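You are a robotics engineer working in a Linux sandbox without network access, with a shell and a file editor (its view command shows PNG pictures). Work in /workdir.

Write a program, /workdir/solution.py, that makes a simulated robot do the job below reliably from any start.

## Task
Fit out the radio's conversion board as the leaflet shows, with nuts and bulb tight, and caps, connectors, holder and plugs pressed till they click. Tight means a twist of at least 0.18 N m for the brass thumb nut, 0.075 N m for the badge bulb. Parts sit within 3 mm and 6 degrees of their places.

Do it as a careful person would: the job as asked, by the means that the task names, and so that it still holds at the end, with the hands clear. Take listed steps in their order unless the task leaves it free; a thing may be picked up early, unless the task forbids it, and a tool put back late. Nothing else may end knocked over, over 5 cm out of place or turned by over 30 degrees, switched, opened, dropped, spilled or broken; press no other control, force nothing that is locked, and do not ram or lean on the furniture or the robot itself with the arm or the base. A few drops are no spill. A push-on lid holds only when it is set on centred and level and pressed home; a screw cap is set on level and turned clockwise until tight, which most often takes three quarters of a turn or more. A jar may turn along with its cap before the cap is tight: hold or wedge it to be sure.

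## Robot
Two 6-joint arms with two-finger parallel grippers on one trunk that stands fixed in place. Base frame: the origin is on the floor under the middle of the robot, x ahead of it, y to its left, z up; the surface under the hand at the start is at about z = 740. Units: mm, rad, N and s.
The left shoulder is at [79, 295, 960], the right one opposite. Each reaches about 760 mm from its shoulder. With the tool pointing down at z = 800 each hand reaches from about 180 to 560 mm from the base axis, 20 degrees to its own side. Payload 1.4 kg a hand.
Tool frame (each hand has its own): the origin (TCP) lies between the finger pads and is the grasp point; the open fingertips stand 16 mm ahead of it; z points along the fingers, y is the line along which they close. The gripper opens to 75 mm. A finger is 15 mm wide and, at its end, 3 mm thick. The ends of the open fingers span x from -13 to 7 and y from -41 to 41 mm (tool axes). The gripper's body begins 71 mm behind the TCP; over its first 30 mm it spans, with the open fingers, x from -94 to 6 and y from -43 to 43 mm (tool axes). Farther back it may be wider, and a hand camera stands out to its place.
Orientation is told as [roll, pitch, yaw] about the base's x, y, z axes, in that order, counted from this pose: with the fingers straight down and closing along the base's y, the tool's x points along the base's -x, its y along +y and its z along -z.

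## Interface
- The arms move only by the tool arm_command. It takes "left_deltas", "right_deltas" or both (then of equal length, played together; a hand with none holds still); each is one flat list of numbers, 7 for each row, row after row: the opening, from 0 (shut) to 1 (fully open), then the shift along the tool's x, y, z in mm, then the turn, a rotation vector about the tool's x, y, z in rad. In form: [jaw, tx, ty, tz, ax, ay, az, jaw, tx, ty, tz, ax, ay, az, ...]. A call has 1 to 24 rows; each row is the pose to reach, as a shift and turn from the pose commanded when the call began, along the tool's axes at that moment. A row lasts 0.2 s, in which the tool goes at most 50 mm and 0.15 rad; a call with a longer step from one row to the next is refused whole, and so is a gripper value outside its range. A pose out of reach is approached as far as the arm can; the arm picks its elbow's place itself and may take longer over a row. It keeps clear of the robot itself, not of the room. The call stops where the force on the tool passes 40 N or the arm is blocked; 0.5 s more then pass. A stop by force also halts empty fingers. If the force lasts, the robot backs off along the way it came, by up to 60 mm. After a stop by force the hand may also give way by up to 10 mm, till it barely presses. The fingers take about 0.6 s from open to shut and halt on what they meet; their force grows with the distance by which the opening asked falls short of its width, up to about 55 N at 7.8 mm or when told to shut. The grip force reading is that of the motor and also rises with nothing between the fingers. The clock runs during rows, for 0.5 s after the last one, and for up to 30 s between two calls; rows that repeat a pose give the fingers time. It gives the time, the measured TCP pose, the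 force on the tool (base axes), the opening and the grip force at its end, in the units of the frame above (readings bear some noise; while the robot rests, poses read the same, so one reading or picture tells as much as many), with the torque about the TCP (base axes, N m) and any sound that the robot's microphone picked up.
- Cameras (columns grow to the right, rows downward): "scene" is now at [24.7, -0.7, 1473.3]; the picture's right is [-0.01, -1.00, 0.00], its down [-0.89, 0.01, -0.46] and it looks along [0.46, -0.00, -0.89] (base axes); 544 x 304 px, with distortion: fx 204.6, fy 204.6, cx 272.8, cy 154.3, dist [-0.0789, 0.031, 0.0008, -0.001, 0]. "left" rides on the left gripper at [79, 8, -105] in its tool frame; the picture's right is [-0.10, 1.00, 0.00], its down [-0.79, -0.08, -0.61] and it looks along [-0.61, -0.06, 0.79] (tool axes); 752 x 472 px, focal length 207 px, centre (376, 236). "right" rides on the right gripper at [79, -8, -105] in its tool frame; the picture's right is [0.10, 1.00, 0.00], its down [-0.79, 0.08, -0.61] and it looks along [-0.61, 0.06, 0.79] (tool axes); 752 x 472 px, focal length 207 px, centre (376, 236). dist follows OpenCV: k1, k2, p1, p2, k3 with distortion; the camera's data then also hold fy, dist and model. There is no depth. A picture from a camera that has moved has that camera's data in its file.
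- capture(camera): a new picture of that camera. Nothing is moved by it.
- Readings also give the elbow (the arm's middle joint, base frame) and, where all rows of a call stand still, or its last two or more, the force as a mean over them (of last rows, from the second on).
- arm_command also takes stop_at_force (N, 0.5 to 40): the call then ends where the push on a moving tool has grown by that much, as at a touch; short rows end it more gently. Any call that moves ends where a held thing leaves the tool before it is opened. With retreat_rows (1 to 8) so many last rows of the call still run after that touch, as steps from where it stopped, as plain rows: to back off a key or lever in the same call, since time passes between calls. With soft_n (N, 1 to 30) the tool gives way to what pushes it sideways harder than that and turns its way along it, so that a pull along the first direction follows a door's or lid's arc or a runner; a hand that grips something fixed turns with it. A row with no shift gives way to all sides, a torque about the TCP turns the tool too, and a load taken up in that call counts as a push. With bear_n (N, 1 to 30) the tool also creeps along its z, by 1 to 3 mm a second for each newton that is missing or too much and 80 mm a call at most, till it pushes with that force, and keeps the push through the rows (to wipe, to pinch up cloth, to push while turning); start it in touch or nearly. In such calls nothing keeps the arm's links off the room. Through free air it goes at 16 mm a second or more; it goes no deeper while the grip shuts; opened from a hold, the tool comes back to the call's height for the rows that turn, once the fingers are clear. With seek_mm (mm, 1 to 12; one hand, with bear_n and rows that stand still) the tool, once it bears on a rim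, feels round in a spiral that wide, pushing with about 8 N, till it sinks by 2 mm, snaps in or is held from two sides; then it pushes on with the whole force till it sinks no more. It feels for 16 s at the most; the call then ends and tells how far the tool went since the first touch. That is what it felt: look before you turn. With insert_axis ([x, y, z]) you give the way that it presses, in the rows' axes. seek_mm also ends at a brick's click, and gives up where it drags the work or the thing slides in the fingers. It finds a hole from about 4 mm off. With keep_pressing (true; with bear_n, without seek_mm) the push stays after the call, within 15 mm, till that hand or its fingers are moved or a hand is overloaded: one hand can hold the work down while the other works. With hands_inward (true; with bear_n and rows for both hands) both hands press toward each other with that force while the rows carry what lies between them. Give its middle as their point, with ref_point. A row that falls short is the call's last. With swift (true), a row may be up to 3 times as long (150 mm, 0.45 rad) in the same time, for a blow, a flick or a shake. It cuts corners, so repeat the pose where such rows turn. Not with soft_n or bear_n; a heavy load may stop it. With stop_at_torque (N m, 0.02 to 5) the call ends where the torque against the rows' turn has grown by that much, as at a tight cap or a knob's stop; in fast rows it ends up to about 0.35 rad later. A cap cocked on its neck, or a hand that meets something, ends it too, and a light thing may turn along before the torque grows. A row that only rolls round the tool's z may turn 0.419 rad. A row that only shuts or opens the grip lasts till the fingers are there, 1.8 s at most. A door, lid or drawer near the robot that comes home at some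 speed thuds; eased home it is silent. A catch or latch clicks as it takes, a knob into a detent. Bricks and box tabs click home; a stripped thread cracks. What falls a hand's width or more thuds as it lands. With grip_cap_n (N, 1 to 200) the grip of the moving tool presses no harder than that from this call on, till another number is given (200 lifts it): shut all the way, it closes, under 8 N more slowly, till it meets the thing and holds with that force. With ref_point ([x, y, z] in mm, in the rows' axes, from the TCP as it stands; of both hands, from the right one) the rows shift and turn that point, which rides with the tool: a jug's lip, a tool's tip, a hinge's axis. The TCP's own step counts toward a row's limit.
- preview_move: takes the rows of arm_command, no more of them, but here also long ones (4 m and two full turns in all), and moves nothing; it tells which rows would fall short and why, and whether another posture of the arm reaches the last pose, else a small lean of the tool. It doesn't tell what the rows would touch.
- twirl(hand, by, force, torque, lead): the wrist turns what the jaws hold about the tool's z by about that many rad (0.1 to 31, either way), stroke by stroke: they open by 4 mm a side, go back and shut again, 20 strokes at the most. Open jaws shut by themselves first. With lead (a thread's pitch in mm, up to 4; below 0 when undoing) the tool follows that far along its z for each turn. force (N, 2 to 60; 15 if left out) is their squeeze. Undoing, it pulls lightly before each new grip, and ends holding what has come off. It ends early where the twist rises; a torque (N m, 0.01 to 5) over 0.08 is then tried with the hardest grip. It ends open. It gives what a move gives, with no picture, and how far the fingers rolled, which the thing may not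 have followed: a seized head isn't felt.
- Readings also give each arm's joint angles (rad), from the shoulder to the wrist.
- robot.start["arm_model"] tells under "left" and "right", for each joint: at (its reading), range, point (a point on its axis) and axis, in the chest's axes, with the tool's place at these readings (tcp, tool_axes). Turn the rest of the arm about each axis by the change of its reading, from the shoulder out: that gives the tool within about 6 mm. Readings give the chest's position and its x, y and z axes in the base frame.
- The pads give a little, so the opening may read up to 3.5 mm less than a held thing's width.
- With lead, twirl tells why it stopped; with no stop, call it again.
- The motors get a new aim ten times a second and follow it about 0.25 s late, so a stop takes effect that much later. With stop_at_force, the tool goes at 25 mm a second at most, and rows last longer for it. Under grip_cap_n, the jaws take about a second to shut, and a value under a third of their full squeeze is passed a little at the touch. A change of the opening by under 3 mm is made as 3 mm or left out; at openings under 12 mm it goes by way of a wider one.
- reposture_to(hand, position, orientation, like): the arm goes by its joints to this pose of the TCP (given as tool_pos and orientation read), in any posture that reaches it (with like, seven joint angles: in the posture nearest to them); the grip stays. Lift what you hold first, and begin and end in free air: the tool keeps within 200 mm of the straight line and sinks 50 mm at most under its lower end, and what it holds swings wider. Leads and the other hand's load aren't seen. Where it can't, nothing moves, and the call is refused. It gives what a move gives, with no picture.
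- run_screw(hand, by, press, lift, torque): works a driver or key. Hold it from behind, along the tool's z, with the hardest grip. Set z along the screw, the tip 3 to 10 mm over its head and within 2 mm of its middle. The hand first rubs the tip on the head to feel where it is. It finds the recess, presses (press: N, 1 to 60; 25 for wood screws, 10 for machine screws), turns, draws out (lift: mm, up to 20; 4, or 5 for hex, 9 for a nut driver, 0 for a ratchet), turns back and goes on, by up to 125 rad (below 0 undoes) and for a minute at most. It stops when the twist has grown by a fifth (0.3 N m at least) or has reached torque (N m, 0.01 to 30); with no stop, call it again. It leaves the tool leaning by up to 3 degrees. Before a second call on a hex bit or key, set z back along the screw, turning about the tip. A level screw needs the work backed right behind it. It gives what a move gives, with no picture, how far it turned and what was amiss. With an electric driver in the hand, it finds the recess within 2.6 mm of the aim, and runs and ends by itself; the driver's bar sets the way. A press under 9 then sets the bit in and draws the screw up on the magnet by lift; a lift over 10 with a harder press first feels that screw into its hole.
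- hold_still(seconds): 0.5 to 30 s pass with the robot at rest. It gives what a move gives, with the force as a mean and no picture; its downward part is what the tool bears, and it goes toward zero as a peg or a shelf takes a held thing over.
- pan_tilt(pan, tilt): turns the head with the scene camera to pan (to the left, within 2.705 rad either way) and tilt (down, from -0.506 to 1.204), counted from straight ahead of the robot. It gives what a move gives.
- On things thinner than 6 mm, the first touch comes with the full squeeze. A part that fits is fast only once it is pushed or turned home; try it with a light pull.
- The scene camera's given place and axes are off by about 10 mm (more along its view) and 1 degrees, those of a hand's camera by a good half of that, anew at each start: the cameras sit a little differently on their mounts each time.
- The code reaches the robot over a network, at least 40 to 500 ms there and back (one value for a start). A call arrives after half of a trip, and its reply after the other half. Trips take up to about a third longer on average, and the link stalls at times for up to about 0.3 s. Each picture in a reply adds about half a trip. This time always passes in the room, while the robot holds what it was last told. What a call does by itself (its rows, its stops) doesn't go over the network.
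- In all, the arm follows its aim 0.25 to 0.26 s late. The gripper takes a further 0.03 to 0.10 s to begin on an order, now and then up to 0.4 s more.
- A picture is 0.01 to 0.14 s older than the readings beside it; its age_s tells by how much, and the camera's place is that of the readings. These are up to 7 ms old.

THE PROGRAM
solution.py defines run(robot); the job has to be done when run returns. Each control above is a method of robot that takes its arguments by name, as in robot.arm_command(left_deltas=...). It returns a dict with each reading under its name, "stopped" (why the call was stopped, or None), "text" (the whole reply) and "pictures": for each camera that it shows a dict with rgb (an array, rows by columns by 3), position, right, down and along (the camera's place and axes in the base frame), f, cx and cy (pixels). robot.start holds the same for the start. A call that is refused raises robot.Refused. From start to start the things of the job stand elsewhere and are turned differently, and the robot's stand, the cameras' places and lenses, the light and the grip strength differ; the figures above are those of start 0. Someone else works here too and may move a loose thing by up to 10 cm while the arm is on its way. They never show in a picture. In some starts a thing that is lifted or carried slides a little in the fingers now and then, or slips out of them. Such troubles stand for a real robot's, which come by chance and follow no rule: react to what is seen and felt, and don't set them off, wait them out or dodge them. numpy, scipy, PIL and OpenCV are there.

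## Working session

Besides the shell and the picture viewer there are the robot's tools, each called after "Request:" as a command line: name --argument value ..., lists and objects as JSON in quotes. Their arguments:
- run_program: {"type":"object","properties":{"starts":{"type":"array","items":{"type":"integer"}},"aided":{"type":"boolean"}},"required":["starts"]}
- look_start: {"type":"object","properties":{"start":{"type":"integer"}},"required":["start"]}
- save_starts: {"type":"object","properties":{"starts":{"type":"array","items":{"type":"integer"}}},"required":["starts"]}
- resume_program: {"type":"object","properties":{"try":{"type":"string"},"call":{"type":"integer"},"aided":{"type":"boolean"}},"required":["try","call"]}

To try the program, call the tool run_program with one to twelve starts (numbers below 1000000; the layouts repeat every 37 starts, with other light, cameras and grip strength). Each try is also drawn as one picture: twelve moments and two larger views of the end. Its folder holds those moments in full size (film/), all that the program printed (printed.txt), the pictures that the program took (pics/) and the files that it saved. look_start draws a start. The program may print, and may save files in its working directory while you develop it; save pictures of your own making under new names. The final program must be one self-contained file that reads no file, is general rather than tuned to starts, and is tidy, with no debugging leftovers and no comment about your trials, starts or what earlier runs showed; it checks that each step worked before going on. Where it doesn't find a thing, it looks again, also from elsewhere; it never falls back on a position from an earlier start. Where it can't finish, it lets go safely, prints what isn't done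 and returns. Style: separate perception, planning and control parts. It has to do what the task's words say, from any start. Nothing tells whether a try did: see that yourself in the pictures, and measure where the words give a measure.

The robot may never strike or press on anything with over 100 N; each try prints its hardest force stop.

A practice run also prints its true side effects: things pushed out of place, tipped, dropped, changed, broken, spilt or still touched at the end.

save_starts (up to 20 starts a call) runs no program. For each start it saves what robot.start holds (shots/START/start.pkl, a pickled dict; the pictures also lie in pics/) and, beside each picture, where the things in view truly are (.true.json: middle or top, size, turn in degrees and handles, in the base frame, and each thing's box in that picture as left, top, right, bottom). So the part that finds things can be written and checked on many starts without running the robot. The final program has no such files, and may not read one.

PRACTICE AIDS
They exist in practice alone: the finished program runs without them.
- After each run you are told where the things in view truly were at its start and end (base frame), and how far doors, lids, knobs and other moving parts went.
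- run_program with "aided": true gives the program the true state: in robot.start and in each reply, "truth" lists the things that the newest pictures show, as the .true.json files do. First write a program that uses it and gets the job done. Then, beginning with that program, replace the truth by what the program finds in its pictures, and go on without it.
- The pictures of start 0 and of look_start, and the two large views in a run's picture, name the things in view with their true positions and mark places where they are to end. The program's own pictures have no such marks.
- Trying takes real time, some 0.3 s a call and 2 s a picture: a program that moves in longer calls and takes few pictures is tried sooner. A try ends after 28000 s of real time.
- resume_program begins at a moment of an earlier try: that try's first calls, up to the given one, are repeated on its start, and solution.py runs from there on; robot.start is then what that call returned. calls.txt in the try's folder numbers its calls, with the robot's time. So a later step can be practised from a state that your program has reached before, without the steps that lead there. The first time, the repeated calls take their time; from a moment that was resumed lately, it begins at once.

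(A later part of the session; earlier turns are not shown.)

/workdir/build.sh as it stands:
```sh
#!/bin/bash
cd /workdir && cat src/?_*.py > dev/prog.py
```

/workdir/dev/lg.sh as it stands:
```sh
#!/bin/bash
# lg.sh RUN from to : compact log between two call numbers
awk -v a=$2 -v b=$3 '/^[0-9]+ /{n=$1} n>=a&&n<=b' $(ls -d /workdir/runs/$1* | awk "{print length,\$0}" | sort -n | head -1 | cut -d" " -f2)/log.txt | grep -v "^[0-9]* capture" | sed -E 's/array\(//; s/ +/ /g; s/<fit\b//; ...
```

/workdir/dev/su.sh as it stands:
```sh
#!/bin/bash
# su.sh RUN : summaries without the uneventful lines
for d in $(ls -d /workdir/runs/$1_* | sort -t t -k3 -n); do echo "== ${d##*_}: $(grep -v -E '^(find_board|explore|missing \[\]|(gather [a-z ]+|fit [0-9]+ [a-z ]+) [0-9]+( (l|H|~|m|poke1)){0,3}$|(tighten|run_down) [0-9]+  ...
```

Request:
run_program --starts '[260,262,272,274,286,287,288,289,290,291,293,295]'

```text
start 260: the program ran to its end; ended at 2277 s after 1216 calls; force stops 0; side effects: none; picture: runs/060_start260/film.png
truly, at the start (base frame, mm): conversion board middle [569.0, 34.0, 778.0], turned -89.0 degrees; red amplifier module middle [636.0, -179.0, 751.0], turned -80.0 degrees; white spacer middle [394.0, -225.0, 747.0], turned -48.0 degrees; white spacer middle [646.0, -331.0, 747.0], turned -163.0 degrees; white spacer middle [448.0, -179.0, 747.0], turned -62.0 degrees; white spacer middle [485.0, -363.0, 747.0], turned 74.0 degrees; black power supply middle [568.0, 251.0, 756.0], turned 132.0 degrees; wooden clamp bar middle [441.0, 408.0, 746.0], turned -151.0 degrees; black post cap middle [514.0, -170.0, 746.0], turned -27.0 degrees; black post cap middle [523.0, -237.0, 746.0], turned 89.0 degrees; black post cap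 middle [524.0, -291.0, 746.0], turned 164.0 degrees; green terminal block middle [605.0, -368.0, 746.0], turned -16.0 degrees; green terminal block middle [467.0, -241.0, 746.0], turned 80.0 degrees; brass thumb nut middle [722.0, 373.0, 747.0], turned -151.0 degrees; brass thumb nut middle [392.0, 202.0, 747.0], turned 50.0 degrees; green lever connector middle [434.0, 113.0, 747.0], turned -170.0 degrees
truly, at the end (base frame, mm): conversion board middle [565.0, 32.0, 778.0], turned -92.0 degrees; red amplifier module middle [522.0, 94.0, 780.0], turned -92.0 degrees; black power supply middle [618.0, 92.0, 771.0], turned -92.0 degrees; wooden clamp bar middle [619.0, 88.0, 793.0], turned -93.0 degrees; brass thumb nut middle [584.0, 89.0, 806.0], turned 123.0 degrees; brass thumb nut middle [652.0, 87.0, 806.0], turned 90.0 degrees; green lever connector middle [512.0, -11.0, 762.0], turned -91.0 degrees; green lever connector middle [510.0, -67.0, 762.0], turned 89.0 degrees; badge lamp holder middle [612.0, -55.0, 779.0], turned 120.0 degrees; badge bulb middle [612.0, -55.0, 810.0], turned 126.0 degrees; brown test lead middle [425.0, -558.0, 743.0]; brown test plug middle [408.0, -644.0, 746.0], turned 0.0 degrees; brown test plug middle [442.0, -644.0, 746.0], turned 0.0 degrees; green test lead middle [494.0, -558.0, 743.0]; green test plug middle [477.0, -644.0, 746.0], turned 0.0 degrees; green test plug middle [511.0, -644.0, 746.0], turned 0.0 degrees

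start 262: the program ran to its end; ended at 1498 s after 959 calls; force stops 0; side effects: none; picture: runs/060_start262/film.png
truly, at the start (base frame, mm): conversion board middle [518.0, 48.0, 778.0], turned 92.0 degrees; red amplifier module middle [583.0, -270.0, 751.0], turned -9.0 degrees; white spacer middle [384.0, -166.0, 747.0], turned -32.0 degrees; white spacer middle [463.0, -233.0, 747.0], turned 148.0 degrees; white spacer middle [589.0, -177.0, 747.0], turned -143.0 degrees; white spacer middle [406.0, -256.0, 747.0], turned -85.0 degrees; black power supply middle [628.0, 289.0, 756.0], turned -77.0 degrees; wooden clamp bar middle [383.0, 228.0, 746.0], turned 83.0 degrees; black post cap middle [661.0, 28.0, 746.0], turned 121.0 degrees; black post cap middle [498.0, -405.0, 746.0], turned -150.0 degrees; black post cap middle [529.0, -125.0, 746.0], turned -36.0 degrees; black post cap middle [397.0, -316.0, 746.0], turned -102.0 degrees; green terminal block middle [380.0, -214.0, 746.0], turned 154.0 degrees; green terminal block middle [358.0, -286.0, 746.0], turned -57.0 degrees; brass thumb nut middle [487.0, 247.0, 747.0], turned -102.0 degrees; brass thumb nut middle [383.0, 114.0, 747.0], turned 71.0 degrees
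truly, at the end (base frame, mm): conversion board middle [517.0, 47.0, 778.0], turned 92.0 degrees; red amplifier module middle [563.0, -14.0, 780.0], turned 92.0 degrees; white spacer middle [530.0, 34.0, 762.0], turned 26.0 degrees; white spacer middle [598.0, -61.0, 762.0], turned 163.0 degrees; white spacer middle [533.0, -64.0, 762.0], turned -126.0 degrees; black power supply middle [467.0, -16.0, 771.0], turned 91.0 degrees; wooden clamp bar middle [468.0, -13.0, 793.0], turned 91.0 degrees; black post cap middle [530.0, 34.0, 778.0], turned 61.0 degrees; black post cap middle [533.0, -64.0, 778.0], turned -92.0 degrees; black post cap middle [597.0, -61.0, 778.0], turned -101.0 degrees; green terminal block middle [591.0, -30.0, 782.0], turned 93.0 degrees; green terminal block middle [590.0, 6.0, 782.0], turned 93.0 degrees; brass thumb nut middle [501.0, -12.0, 806.0], turned 133.0 degrees; brass thumb nut middle [433.0, -14.0, 806.0], turned 78.0 degrees; green lever connector middle [566.0, 149.0, 762.0], turned -89.0 degrees; green lever connector middle [568.0, 93.0, 762.0], turned 93.0 degrees

start 272: the program ran to its end; ended at 1751 s after 969 calls; force stops 0; side effects: none; picture: runs/060_start272/film.png
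truly, at the start (base frame, mm): conversion board middle [498.0, -21.0, 778.0], turned -91.0 degrees; red amplifier module middle [618.0, -337.0, 751.0], turned 38.0 degrees; white spacer middle [412.0, -323.0, 747.0], turned 127.0 degrees; white spacer middle [485.0, -188.0, 747.0], turned 56.0 degrees; white spacer middle [393.0, -357.0, 747.0], turned 22.0 degrees; white spacer middle [352.0, -254.0, 747.0], turned -163.0 degrees; black power supply middle [547.0, 252.0, 756.0], turned 45.0 degrees; wooden clamp bar middle [372.0, 311.0, 746.0], turned 150.0 degrees; black post cap middle [407.0, -180.0, 746.0], turned -62.0 degrees; black post cap middle [535.0, -214.0, 746.0], turned 177.0 degrees; black post cap middle [319.0, -235.0, 746.0], turned -138.0 degrees; black post cap middle [347.0, -193.0, 746.0], turned 143.0 degrees; green terminal block middle [394.0, -244.0, 746.0], turned -81.0 degrees; green terminal block middle [456.0, -296.0, 746.0], turned -154.0 degrees; brass thumb nut middle [438.0, 255.0, 747.0], turned 76.0 degrees; brass thumb nut middle [278.0, 108.0, 747.0], turned -29.0 degrees
truly, at the end (base frame, mm): conversion board middle [499.0, -21.0, 778.0], turned -91.0 degrees; red amplifier module middle [455.0, 42.0, 780.0], turned -91.0 degrees; white spacer middle [425.0, 92.0, 762.0], turned -160.0 degrees; white spacer middle [423.0, -6.0, 762.0], turned 82.0 degrees; black power supply middle [552.0, 41.0, 771.0], turned -91.0 degrees; wooden clamp bar middle [552.0, 36.0, 793.0], turned 90.0 degrees; black post cap middle [489.0, 90.0, 778.0], turned -107.0 degrees; black post cap middle [425.0, 92.0, 778.0], turned -102.0 degrees; green terminal block middle [429.0, 61.0, 782.0], turned -90.0 degrees; green terminal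 block middle [428.0, 25.0, 782.0], turned 89.0 degrees; brass thumb nut middle [518.0, 37.0, 806.0], turned -170.0 degrees; brass thumb nut middle [586.0, 36.0, 806.0], turned 59.0 degrees; green lever connector middle [445.0, -120.0, 762.0], turned -91.0 degrees; green lever connector middle [446.0, -64.0, 762.0], turned 89.0 degrees; badge lamp holder middle [547.0, -108.0, 779.0], turned 106.0 degrees; badge bulb middle [547.0, -108.0, 810.0], turned 121.0 degrees

start 274: the program ran to its end; ended at 2754 s after 1351 calls; force stops 0; side effects: none; picture: runs/060_start274/film.png
truly, at the start (base frame, mm): conversion board middle [569.0, -34.0, 778.0], turned -87.0 degrees; red amplifier module middle [633.0, -288.0, 751.0], turned 167.0 degrees; white spacer middle [414.0, -167.0, 747.0], turned 11.0 degrees; white spacer middle [420.0, -286.0, 747.0], turned 165.0 degrees; black power supply middle [651.0, 215.0, 756.0], turned -97.0 degrees; wooden clamp bar middle [400.0, 0.0, 746.0], turned -104.0 degrees; black post cap middle [509.0, -217.0, 746.0], turned 49.0 degrees; black post cap middle [559.0, -415.0, 746.0], turned -58.0 degrees; green terminal block middle [394.0, -344.0, 746.0], turned -138.0 degrees; green terminal block middle [517.0, -427.0, 746.0], turned 130.0 degrees; brass thumb nut middle [399.0, 168.0, 747.0], turned 90.0 degrees; brass thumb nut middle [427.0, 104.0, 747.0], turned -41.0 degrees; green lever connector middle [515.0, 263.0, 747.0], turned 76.0 degrees; green lever connector middle [467.0, 378.0, 747.0], turned -53.0 degrees; badge lamp holder middle [465.0, -304.0, 753.0], turned -108.0 degrees; badge bulb middle [405.0, -390.0, 750.0], turned 75.0 degrees
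truly, at the end (base frame, mm): conversion board middle [565.0, -37.0, 778.0], turned -89.0 degrees; red amplifier module middle [520.0, 24.0, 780.0], turned -89.0 degrees; white spacer middle [552.0, 73.0, 762.0], turned -143.0 degrees; white spacer middle [488.0, 73.0, 762.0], turned -157.0 degrees; black power supply middle [617.0, 25.0, 771.0], turned -90.0 degrees; wooden clamp bar middle [616.0, 22.0, 793.0], turned -90.0 degrees; black post cap middle [553.0, -25.0, 778.0], turned -87.0 degrees; black post cap middle [552.0, 73.0, 778.0], turned 19.0 degrees; black post cap middle [488.0, 73.0, 778.0], turned 161.0 degrees; green terminal block middle [493.0, 42.0, 782.0], turned 91.0 degrees; green terminal block middle [493.0, 6.0, 782.0], turned 90.0 degrees; brass thumb nut middle [583.0, 21.0, 806.0], turned -9.0 degrees; brass thumb nut middle [651.0, 21.0, 806.0], turned -40.0 degrees; green lever connector middle [514.0, -82.0, 762.0], turned -89.0 degrees; green lever connector middle [514.0, -138.0, 762.0], turned -90.0 degrees; badge lamp holder middle [616.0, -123.0, 779.0], turned 83.0 degrees
FAILED 8 the cap is out of reach

start 286: the program ran to its end; ended at 1789 s after 1070 calls; force stops 0; side effects: none; picture: runs/060_start286/film.png
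truly, at the start (base frame, mm): conversion board middle [389.0, 95.0, 778.0], turned -88.0 degrees; red amplifier module middle [415.0, -171.0, 751.0], turned -139.0 degrees; white spacer middle [478.0, -263.0, 747.0], turned 109.0 degrees; white spacer middle [526.0, -160.0, 747.0], turned 75.0 degrees; white spacer middle [307.0, -350.0, 747.0], turned 95.0 degrees; white spacer middle [188.0, -114.0, 747.0], turned 130.0 degrees; black power supply middle [468.0, 323.0, 756.0], turned -90.0 degrees; wooden clamp bar middle [402.0, 316.0, 746.0], turned -21.0 degrees; black post cap middle [658.0, -106.0, 746.0], turned -50.0 degrees; black post cap middle [196.0, 162.0, 746.0], turned -93.0 degrees; black post cap middle [255.0, -90.0, 746.0], turned 178.0 degrees; black post cap middle [235.0, -148.0, 746.0], turned -17.0 degrees; green terminal block middle [274.0, -212.0, 746.0], turned 68.0 degrees; green terminal block middle [217.0, -205.0, 746.0], turned -103.0 degrees; brass thumb nut middle [245.0, 306.0, 747.0], turned 52.0 degrees; brass thumb nut middle [212.0, 210.0, 747.0], turned 148.0 degrees
truly, at the end (base frame, mm): conversion board middle [391.0, 96.0, 778.0], turned -90.0 degrees; red amplifier module middle [347.0, 158.0, 780.0], turned -89.0 degrees; white spacer middle [315.0, 109.0, 762.0], turned 7.0 degrees; white spacer middle [379.0, 109.0, 762.0], turned -36.0 degrees; black power supply middle [442.0, 159.0, 771.0], turned -90.0 degrees; wooden clamp bar middle [442.0, 155.0, 793.0], turned -89.0 degrees; black post cap middle [379.0, 109.0, 778.0], turned 29.0 degrees; black post cap middle [379.0, 207.0, 778.0], turned 90.0 degrees; black post cap middle [315.0, 207.0, 778.0], turned 93.0 degrees; black post cap middle [315.0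, 109.0, 778.0], turned 150.0 degrees; green terminal block middle [319.0, 175.0, 782.0], turned 90.0 degrees; green terminal block middle [320.0, 139.0, 782.0], turned 91.0 degrees; brass thumb nut middle [409.0, 154.0, 806.0], turned -96.0 degrees; brass thumb nut middle [477.0, 154.0, 806.0], turned -46.0 degrees; green lever connector middle [339.0, -4.0, 762.0], turned 90.0 degrees; green lever connector middle [339.0, 52.0, 762.0], turned -90.0 degrees

start 287: the program ran to its end; ended at 1728 s after 1102 calls; force stops 0; side effects: none; picture: runs/060_start287/film.png
truly, at the start (base frame, mm): conversion board middle [458.0, 43.0, 778.0], turned -91.0 degrees; red amplifier module middle [386.0, -279.0, 751.0], turned -163.0 degrees; white spacer middle [319.0, -174.0, 747.0], turned 7.0 degrees; white spacer middle [581.0, -32.0, 747.0], turned -52.0 degrees; white spacer middle [276.0, -25.0, 747.0], turned -135.0 degrees; black power supply middle [566.0, 260.0, 756.0], turned 140.0 degrees; wooden clamp bar middle [302.0, 356.0, 746.0], turned -168.0 degrees; black post cap middle [415.0, -197.0, 746.0], turned 28.0 degrees; black post cap middle [617.0, -40.0, 746.0], turned 62.0 degrees; black post cap middle [327.0, -143.0, 746.0], turned 76.0 degrees; black post cap middle [395.0, -414.0, 746.0], turned -32.0 degrees; green terminal block middle [272.0, -148.0, 746.0], turned 139.0 degrees; green terminal block middle [392.0, -154.0, 746.0], turned -135.0 degrees; brass thumb nut middle [398.0, 415.0, 747.0], turned -120.0 degrees; brass thumb nut middle [465.0, 321.0, 747.0], turned -14.0 degrees; green lever connector middle [388.0, 214.0, 747.0], turned 174.0 degrees
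truly, at the end (base frame, mm): conversion board middle [459.0, 44.0, 778.0], turned -92.0 degrees; red amplifier module middle [416.0, 107.0, 780.0], turned -91.0 degrees; white spacer middle [385.0, 157.0, 762.0], turned 20.0 degrees; white spacer middle [383.0, 59.0, 762.0], turned 58.0 degrees; black power supply middle [513.0, 104.0, 771.0], turned -92.0 degrees; wooden clamp bar middle [513.0, 99.0, 793.0], turned 88.0 degrees; black post cap middle [386.0, 157.0, 778.0], turned 104.0 degrees; black post cap middle [383.0, 59.0, 778.0], turned -46.0 degrees; green terminal block middle [389.0, 89.0, 782.0], turned -91.0 degrees; green terminal block middle [390.0, 125.0, 782.0], turned 88.0 degrees; brass thumb nut middle [546.0, 99.0, 806.0], turned 178.0 degrees; brass thumb nut middle [478.0, 101.0, 806.0], turned -173.0 degrees; green lever connector middle [404.0, -55.0, 762.0], turned 89.0 degrees; green lever connector middle [406.0, 1.0, 762.0], turned 89.0 degrees; badge lamp holder middle [506.0, -44.0, 779.0], turned 72.0 degrees; badge bulb middle [506.0, -44.0, 810.0], turned -54.0 degrees

start 288: the program ran to its end; ended at 1905 s after 1217 calls; force stops 0; side effects: none; picture: runs/060_start288/film.png
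truly, at the start (base frame, mm): conversion board middle [555.0, -5.0, 778.0], turned -90.0 degrees; red amplifier module middle [660.0, -460.0, 751.0], turned 171.0 degrees; white spacer middle [459.0, -179.0, 747.0], turned -84.0 degrees; white spacer middle [413.0, -281.0, 747.0], turned -75.0 degrees; white spacer middle [499.0, -248.0, 747.0], turned -51.0 degrees; white spacer middle [619.0, -221.0, 747.0], turned -137.0 degrees; black power supply middle [658.0, 263.0, 756.0], turned -80.0 degrees; wooden clamp bar middle [582.0, 215.0, 746.0], turned 6.0 degrees; black post cap middle [394.0, 168.0, 746.0], turned 74.0 degrees; black post cap middle [558.0, -173.0, 746.0], turned 108.0 degrees; black post cap middle [413.0, -242.0, 746.0], turned -142.0 degrees; black post cap middle [620.0, -256.0, 746.0], turned 33.0 degrees; green terminal block middle [437.0, -346.0, 746.0], turned -139.0 degrees; green terminal block middle [415.0, 63.0, 746.0], turned 133.0 degrees; brass thumb nut middle [517.0, 171.0, 747.0], turned -161.0 degrees; brass thumb nut middle [758.0, 263.0, 747.0], turned -99.0 degrees
truly, at the end (base frame, mm): conversion board middle [556.0, -5.0, 778.0], turned -90.0 degrees; red amplifier module middle [511.0, 57.0, 780.0], turned -90.0 degrees; white spacer middle [480.0, 8.0, 762.0], turned 168.0 degrees; white spacer middle [480.0, 105.0, 762.0], turned -141.0 degrees; white spacer middle [544.0, 8.0, 762.0], turned -114.0 degrees; black power supply middle [608.0, 56.0, 771.0], turned -91.0 degrees; wooden clamp bar middle [607.0, 53.0, 793.0], turned 91.0 degrees; black post cap middle [544.0, 8.0, 778.0], turned 160.0 degrees; black post cap middle [480.0, 8.0, 778.0], turned 175.0 degrees; black post cap middle [480.0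, 106.0, 778.0], turned 170.0 degrees; green terminal block middle [484.0, 39.0, 782.0], turned -89.0 degrees; green terminal block middle [484.0, 75.0, 782.0], turned 89.0 degrees; brass thumb nut middle [642.0, 52.0, 806.0], turned 172.0 degrees; brass thumb nut middle [574.0, 52.0, 806.0], turned -162.0 degrees; green lever connector middle [503.0, -105.0, 762.0], turned 91.0 degrees; green lever connector middle [503.0, -49.0, 762.0], turned -90.0 degrees

start 289: the program ran to its end; ended at 1941 s after 1152 calls; force stops 0; side effects: none; picture: runs/060_start289/film.png
truly, at the start (base frame, mm): conversion board middle [557.0, 0.0, 778.0], turned -91.0 degrees; red amplifier module middle [714.0, -295.0, 751.0], turned 95.0 degrees; white spacer middle [371.0, -181.0, 747.0], turned -118.0 degrees; white spacer middle [429.0, -261.0, 747.0], turned -15.0 degrees; white spacer middle [543.0, -358.0, 747.0], turned 92.0 degrees; white spacer middle [560.0, -204.0, 747.0], turned -2.0 degrees; black power supply middle [665.0, 254.0, 756.0], turned -78.0 degrees; wooden clamp bar middle [591.0, 201.0, 746.0], turned 7.0 degrees; black post cap middle [526.0, -294.0, 746.0], turned 92.0 degrees; black post cap middle [361.0, -228.0, 746.0], turned -10.0 degrees; black post cap middle [435.0, -188.0, 746.0], turned -150.0 degrees; green terminal block middle [427.0, -132.0, 746.0], turned -72.0 degrees; green terminal block middle [417.0, 138.0, 746.0], turned -81.0 degrees; brass thumb nut middle [500.0, 257.0, 747.0], turned -64.0 degrees; brass thumb nut middle [426.0, 265.0, 747.0], turned 50.0 degrees; green lever connector middle [392.0, 86.0, 747.0], turned -163.0 degrees
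truly, at the end (base frame, mm): conversion board middle [559.0, -1.0, 778.0], turned -91.0 degrees; red amplifier module middle [516.0, 61.0, 780.0], turned -91.0 degrees; black power supply middle [611.0, 61.0, 771.0], turned -91.0 degrees; wooden clamp bar middle [612.0, 57.0, 793.0], turned 89.0 degrees; green terminal block middle [489.0, 80.0, 782.0], turned 89.0 degrees; green terminal block middle [488.0, 44.0, 782.0], turned -91.0 degrees; brass thumb nut middle [578.0, 57.0, 806.0], turned 50.0 degrees; brass thumb nut middle [646.0, 55.0, 806.0], turned 62.0 degrees; green lever connector middle [506.0, -44.0, 762.0], turned 89.0 degrees; green lever connector middle [505.0, -100.0, 762.0], turned 88.0 degrees; badge lamp holder middle [608.0, -88.0, 779.0], turned 72.0 degrees; badge bulb middle [609.0, -87.0, 810.0], turned 153.0 degrees; supply plug middle [516.0, 103.0, 793.0], turned 175.0 degrees; brown test lead middle [425.0, -558.0, 743.0]; brown test plug middle [408.0, -644.0, 746.0], turned 0.0 degrees; brown test plug middle [442.0, -644.0, 746.0], turned 0.0 degrees

start 290: the program ran to its end; ended at 2089 s after 1304 calls; force stops 0; side effects: none; picture: runs/060_start290/film.png
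truly, at the start (base frame, mm): conversion board middle [536.0, 28.0, 778.0], turned -95.0 degrees; red amplifier module middle [587.0, -184.0, 751.0], turned 157.0 degrees; white spacer middle [389.0, -270.0, 747.0], turned 26.0 degrees; white spacer middle [668.0, 9.0, 747.0], turned 174.0 degrees; white spacer middle [633.0, -361.0, 747.0], turned -102.0 degrees; white spacer middle [500.0, -237.0, 747.0], turned 180.0 degrees; black power supply middle [619.0, 295.0, 756.0], turned -76.0 degrees; wooden clamp bar middle [399.0, 230.0, 746.0], turned 145.0 degrees; black post cap middle [301.0, 9.0, 746.0], turned 64.0 degrees; black post cap middle [477.0, -135.0, 746.0], turned 99.0 degrees; black post cap middle [597.0, -305.0, 746.0], turned -169.0 degrees; green terminal block middle [377.0, -150.0, 746.0], turned 80.0 degrees; green terminal block middle [323.0, 93.0, 746.0], turned -67.0 degrees; brass thumb nut middle [477.0, 412.0, 747.0], turned -176.0 degrees; brass thumb nut middle [330.0, 208.0, 747.0], turned -24.0 degrees; green lever connector middle [388.0, 57.0, 747.0], turned -140.0 degrees
truly, at the end (base frame, mm): conversion board middle [537.0, 29.0, 778.0], turned -95.0 degrees; red amplifier module middle [498.0, 94.0, 780.0], turned -95.0 degrees; white spacer middle [471.0, 146.0, 762.0], turned 21.0 degrees; black power supply middle [594.0, 88.0, 771.0], turned -95.0 degrees; wooden clamp bar middle [594.0, 82.0, 793.0], turned 85.0 degrees; black post cap middle [471.0, 146.0, 778.0], turned 175.0 degrees; black post cap middle [534.0, 141.0, 778.0], turned -141.0 degrees; green terminal block middle [470.0, 78.0, 782.0], turned 85.0 degrees; green terminal block middle [473.0, 114.0, 782.0], turned -94.0 degrees; brass thumb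 nut middle [628.0, 79.0, 806.0], turned 132.0 degrees; brass thumb nut middle [560.0, 85.0, 806.0], turned -18.0 degrees; green lever connector middle [481.0, -10.0, 762.0], turned -94.0 degrees; green lever connector middle [476.0, -66.0, 762.0], turned -95.0 degrees; badge lamp holder middle [579.0, -61.0, 779.0], turned -109.0 degrees; badge bulb middle [579.0, -60.0, 810.0], turned -87.0 degrees; supply plug middle [502.0, 136.0, 794.0], turned 180.0 degrees

start 291: the program ran to its end; ended at 1839 s after 1119 calls; force stops 0; side effects: none; picture: runs/060_start291/film.png
truly, at the start (base frame, mm): conversion board middle [513.0, 101.0, 778.0], turned -95.0 degrees; red amplifier module middle [636.0, -374.0, 751.0], turned -153.0 degrees; white spacer middle [368.0, 233.0, 747.0], turned 44.0 degrees; white spacer middle [460.0, -331.0, 747.0], turned -36.0 degrees; white spacer middle [368.0, -193.0, 747.0], turned 147.0 degrees; black power supply middle [557.0, 319.0, 756.0], turned -170.0 degrees; wooden clamp bar middle [408.0, 404.0, 746.0], turned -98.0 degrees; black post cap middle [563.0, -118.0, 746.0], turned 130.0 degrees; black post cap middle [350.0, 192.0, 746.0], turned -61.0 degrees; black post cap middle [381.0, -87.0, 746.0], turned 119.0 degrees; black post cap middle [529.0, -200.0, 746.0], turned -167.0 degrees; green terminal block middle [343.0, -151.0, 746.0], turned 3.0 degrees; green terminal block middle [447.0, -213.0, 746.0], turned -160.0 degrees; brass thumb nut middle [415.0, 464.0, 747.0], turned 84.0 degrees; brass thumb nut middle [666.0, 398.0, 747.0], turned -65.0 degrees; green lever connector middle [432.0, 287.0, 747.0], turned 161.0 degrees
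truly, at the end (base frame, mm): conversion board middle [513.0, 102.0, 778.0], turned -94.0 degrees; red amplifier module middle [473.0, 167.0, 780.0], turned -94.0 degrees; white spacer middle [439.0, 121.0, 762.0], turned 19.0 degrees; white spacer middle [502.0, 116.0, 762.0], turned 173.0 degrees; black power supply middle [569.0, 160.0, 771.0], turned -95.0 degrees; wooden clamp bar middle [570.0, 156.0, 793.0], turned -94.0 degrees; black post cap middle [502.0, 116.0, 778.0], turned -92.0 degrees; black post cap middle [509.0, 214.0, 778.0], turned -46.0 degrees; black post cap middle [438.0, 121.0, 778.0], turned 58.0 degrees; green terminal block middle [448.0, 187.0, 782.0], turned 85.0 degrees; green terminal block middle [445.0, 151.0, 782.0], turned 87.0 degrees; brass thumb nut middle [535.0, 159.0, 806.0], turned -177.0 degrees; brass thumb nut middle [603.0, 154.0, 806.0], turned 173.0 degrees; green lever connector middle [454.0, 6.0, 762.0], turned 85.0 degrees; green lever connector middle [458.0, 62.0, 762.0], turned 86.0 degrees; badge lamp holder middle [557.0, 13.0, 779.0], turned -113.0 degrees

start 293: the program ran to its end; ended at 1955 s after 1211 calls; force stops 0; side effects: none; picture: runs/060_start293/film.png
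truly, at the start (base frame, mm): conversion board middle [475.0, 80.0, 778.0], turned -90.0 degrees; red amplifier module middle [593.0, -271.0, 751.0], turned -119.0 degrees; white spacer middle [509.0, -127.0, 747.0], turned -114.0 degrees; white spacer middle [422.0, -118.0, 747.0], turned -92.0 degrees; white spacer middle [300.0, -175.0, 747.0], turned -177.0 degrees; white spacer middle [427.0, -148.0, 747.0], turned 29.0 degrees; black power supply middle [561.0, 306.0, 756.0], turned -75.0 degrees; wooden clamp bar middle [313.0, 315.0, 746.0], turned -116.0 degrees; black post cap middle [295.0, 174.0, 746.0], turned 5.0 degrees; black post cap middle [350.0, -160.0, 746.0], turned -126.0 degrees; black post cap middle [622.0, 27.0, 746.0], turned -34.0 degrees; green terminal block middle [327.0, -102.0, 746.0], turned -92.0 degrees; green terminal block middle [314.0, 121.0, 746.0], turned -133.0 degrees; brass thumb nut middle [489.0, 482.0, 747.0], turned -100.0 degrees; brass thumb nut middle [484.0, 259.0, 747.0], turned 78.0 degrees; green lever connector middle [292.0, 422.0, 747.0], turned 159.0 degrees
truly, at the end (base frame, mm): conversion board middle [469.0, 91.0, 778.0], turned -85.0 degrees; red amplifier module middle [421.0, 150.0, 780.0], turned -85.0 degrees; white spacer middle [456.0, 104.0, 762.0], turned 146.0 degrees; white spacer middle [393.0, 98.0, 762.0], turned -125.0 degrees; white spacer middle [385.0, 196.0, 762.0], turned 17.0 degrees; black power supply middle [516.0, 158.0, 771.0], turned -86.0 degrees; wooden clamp bar middle [516.0, 154.0, 793.0], turned -86.0 degrees; black post cap middle [448.0, 201.0, 778.0], turned 27.0 degrees; black post cap middle [456.0, 103.0, 778.0], turned 18.0 degrees; black post cap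 middle [385.0, 196.0, 778.0], turned -7.0 degrees; black post cap middle [392.0, 98.0, 778.0], turned 28.0 degrees; green terminal block middle [395.0, 130.0, 782.0], turned -85.0 degrees; green terminal block middle [392.0, 166.0, 782.0], turned -86.0 degrees; brass thumb nut middle [482.0, 151.0, 806.0], turned 132.0 degrees; brass thumb nut middle [550.0, 156.0, 806.0], turned -128.0 degrees; green lever connector middle [425.0, -12.0, 762.0], turned 96.0 degrees

start 295: the program ran to its end; ended at 2061 s after 1271 calls; force stops 0; side effects: none; picture: runs/060_start295/film.png
truly, at the start (base frame, mm): conversion board middle [595.0, 157.0, 778.0], turned -86.0 degrees; red amplifier module middle [686.0, -201.0, 751.0], turned 131.0 degrees; white spacer middle [380.0, -45.0, 747.0], turned 147.0 degrees; white spacer middle [547.0, -212.0, 747.0], turned 58.0 degrees; white spacer middle [480.0, -10.0, 747.0], turned 94.0 degrees; black power supply middle [733.0, 379.0, 756.0], turned -170.0 degrees; wooden clamp bar middle [628.0, 336.0, 746.0], turned -95.0 degrees; black post cap middle [487.0, -123.0, 746.0], turned -7.0 degrees; black post cap middle [561.0, -132.0, 746.0], turned 29.0 degrees; black post cap middle [550.0, -291.0, 746.0], turned -48.0 degrees; black post cap middle [438.0, -234.0, 746.0], turned -70.0 degrees; green terminal block middle [449.0, 160.0, 746.0], turned -17.0 degrees; green terminal block middle [573.0, -56.0, 746.0], turned -111.0 degrees; brass thumb nut middle [440.0, 251.0, 747.0], turned 111.0 degrees; brass thumb nut middle [461.0, 475.0, 747.0], turned 154.0 degrees; green lever connector middle [467.0, 329.0, 747.0], turned -152.0 degrees
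truly, at the end (base frame, mm): conversion board middle [581.0, 157.0, 778.0], turned -81.0 degrees; red amplifier module middle [527.0, 212.0, 780.0], turned -81.0 degrees; white spacer middle [566.0, 168.0, 762.0], turned 160.0 degrees; black power supply middle [622.0, 227.0, 771.0], turned -80.0 degrees; wooden clamp bar middle [622.0, 222.0, 793.0], turned -80.0 degrees; black post cap middle [567.0, 168.0, 778.0], turned -53.0 degrees; brass thumb nut middle [656.0, 228.0, 807.0], turned 121.0 degrees; brass thumb nut middle [589.0, 217.0, 806.0], turned 2.0 degrees; green lever connector middle [537.0, 105.0, 762.0], turned -80.0 degrees; green lever connector middle [546.0, 50.0, 762.0], turned 99.0 degrees; badge lamp holder middle [644.0, 81.0, 779.0], turned 136.0 degrees; badge bulb middle [645.0, 81.0, 810.0], turned 91.0 degrees; brown test plug middle [408.0, -544.0, 746.0], turned 0.0 degrees; brown test lead middle [425.0, -458.0, 743.0]; brown test plug middle [442.0, -544.0, 746.0], turned 0.0 degrees; green test plug middle [477.0, -544.0, 746.0], turned 0.0 degrees
```

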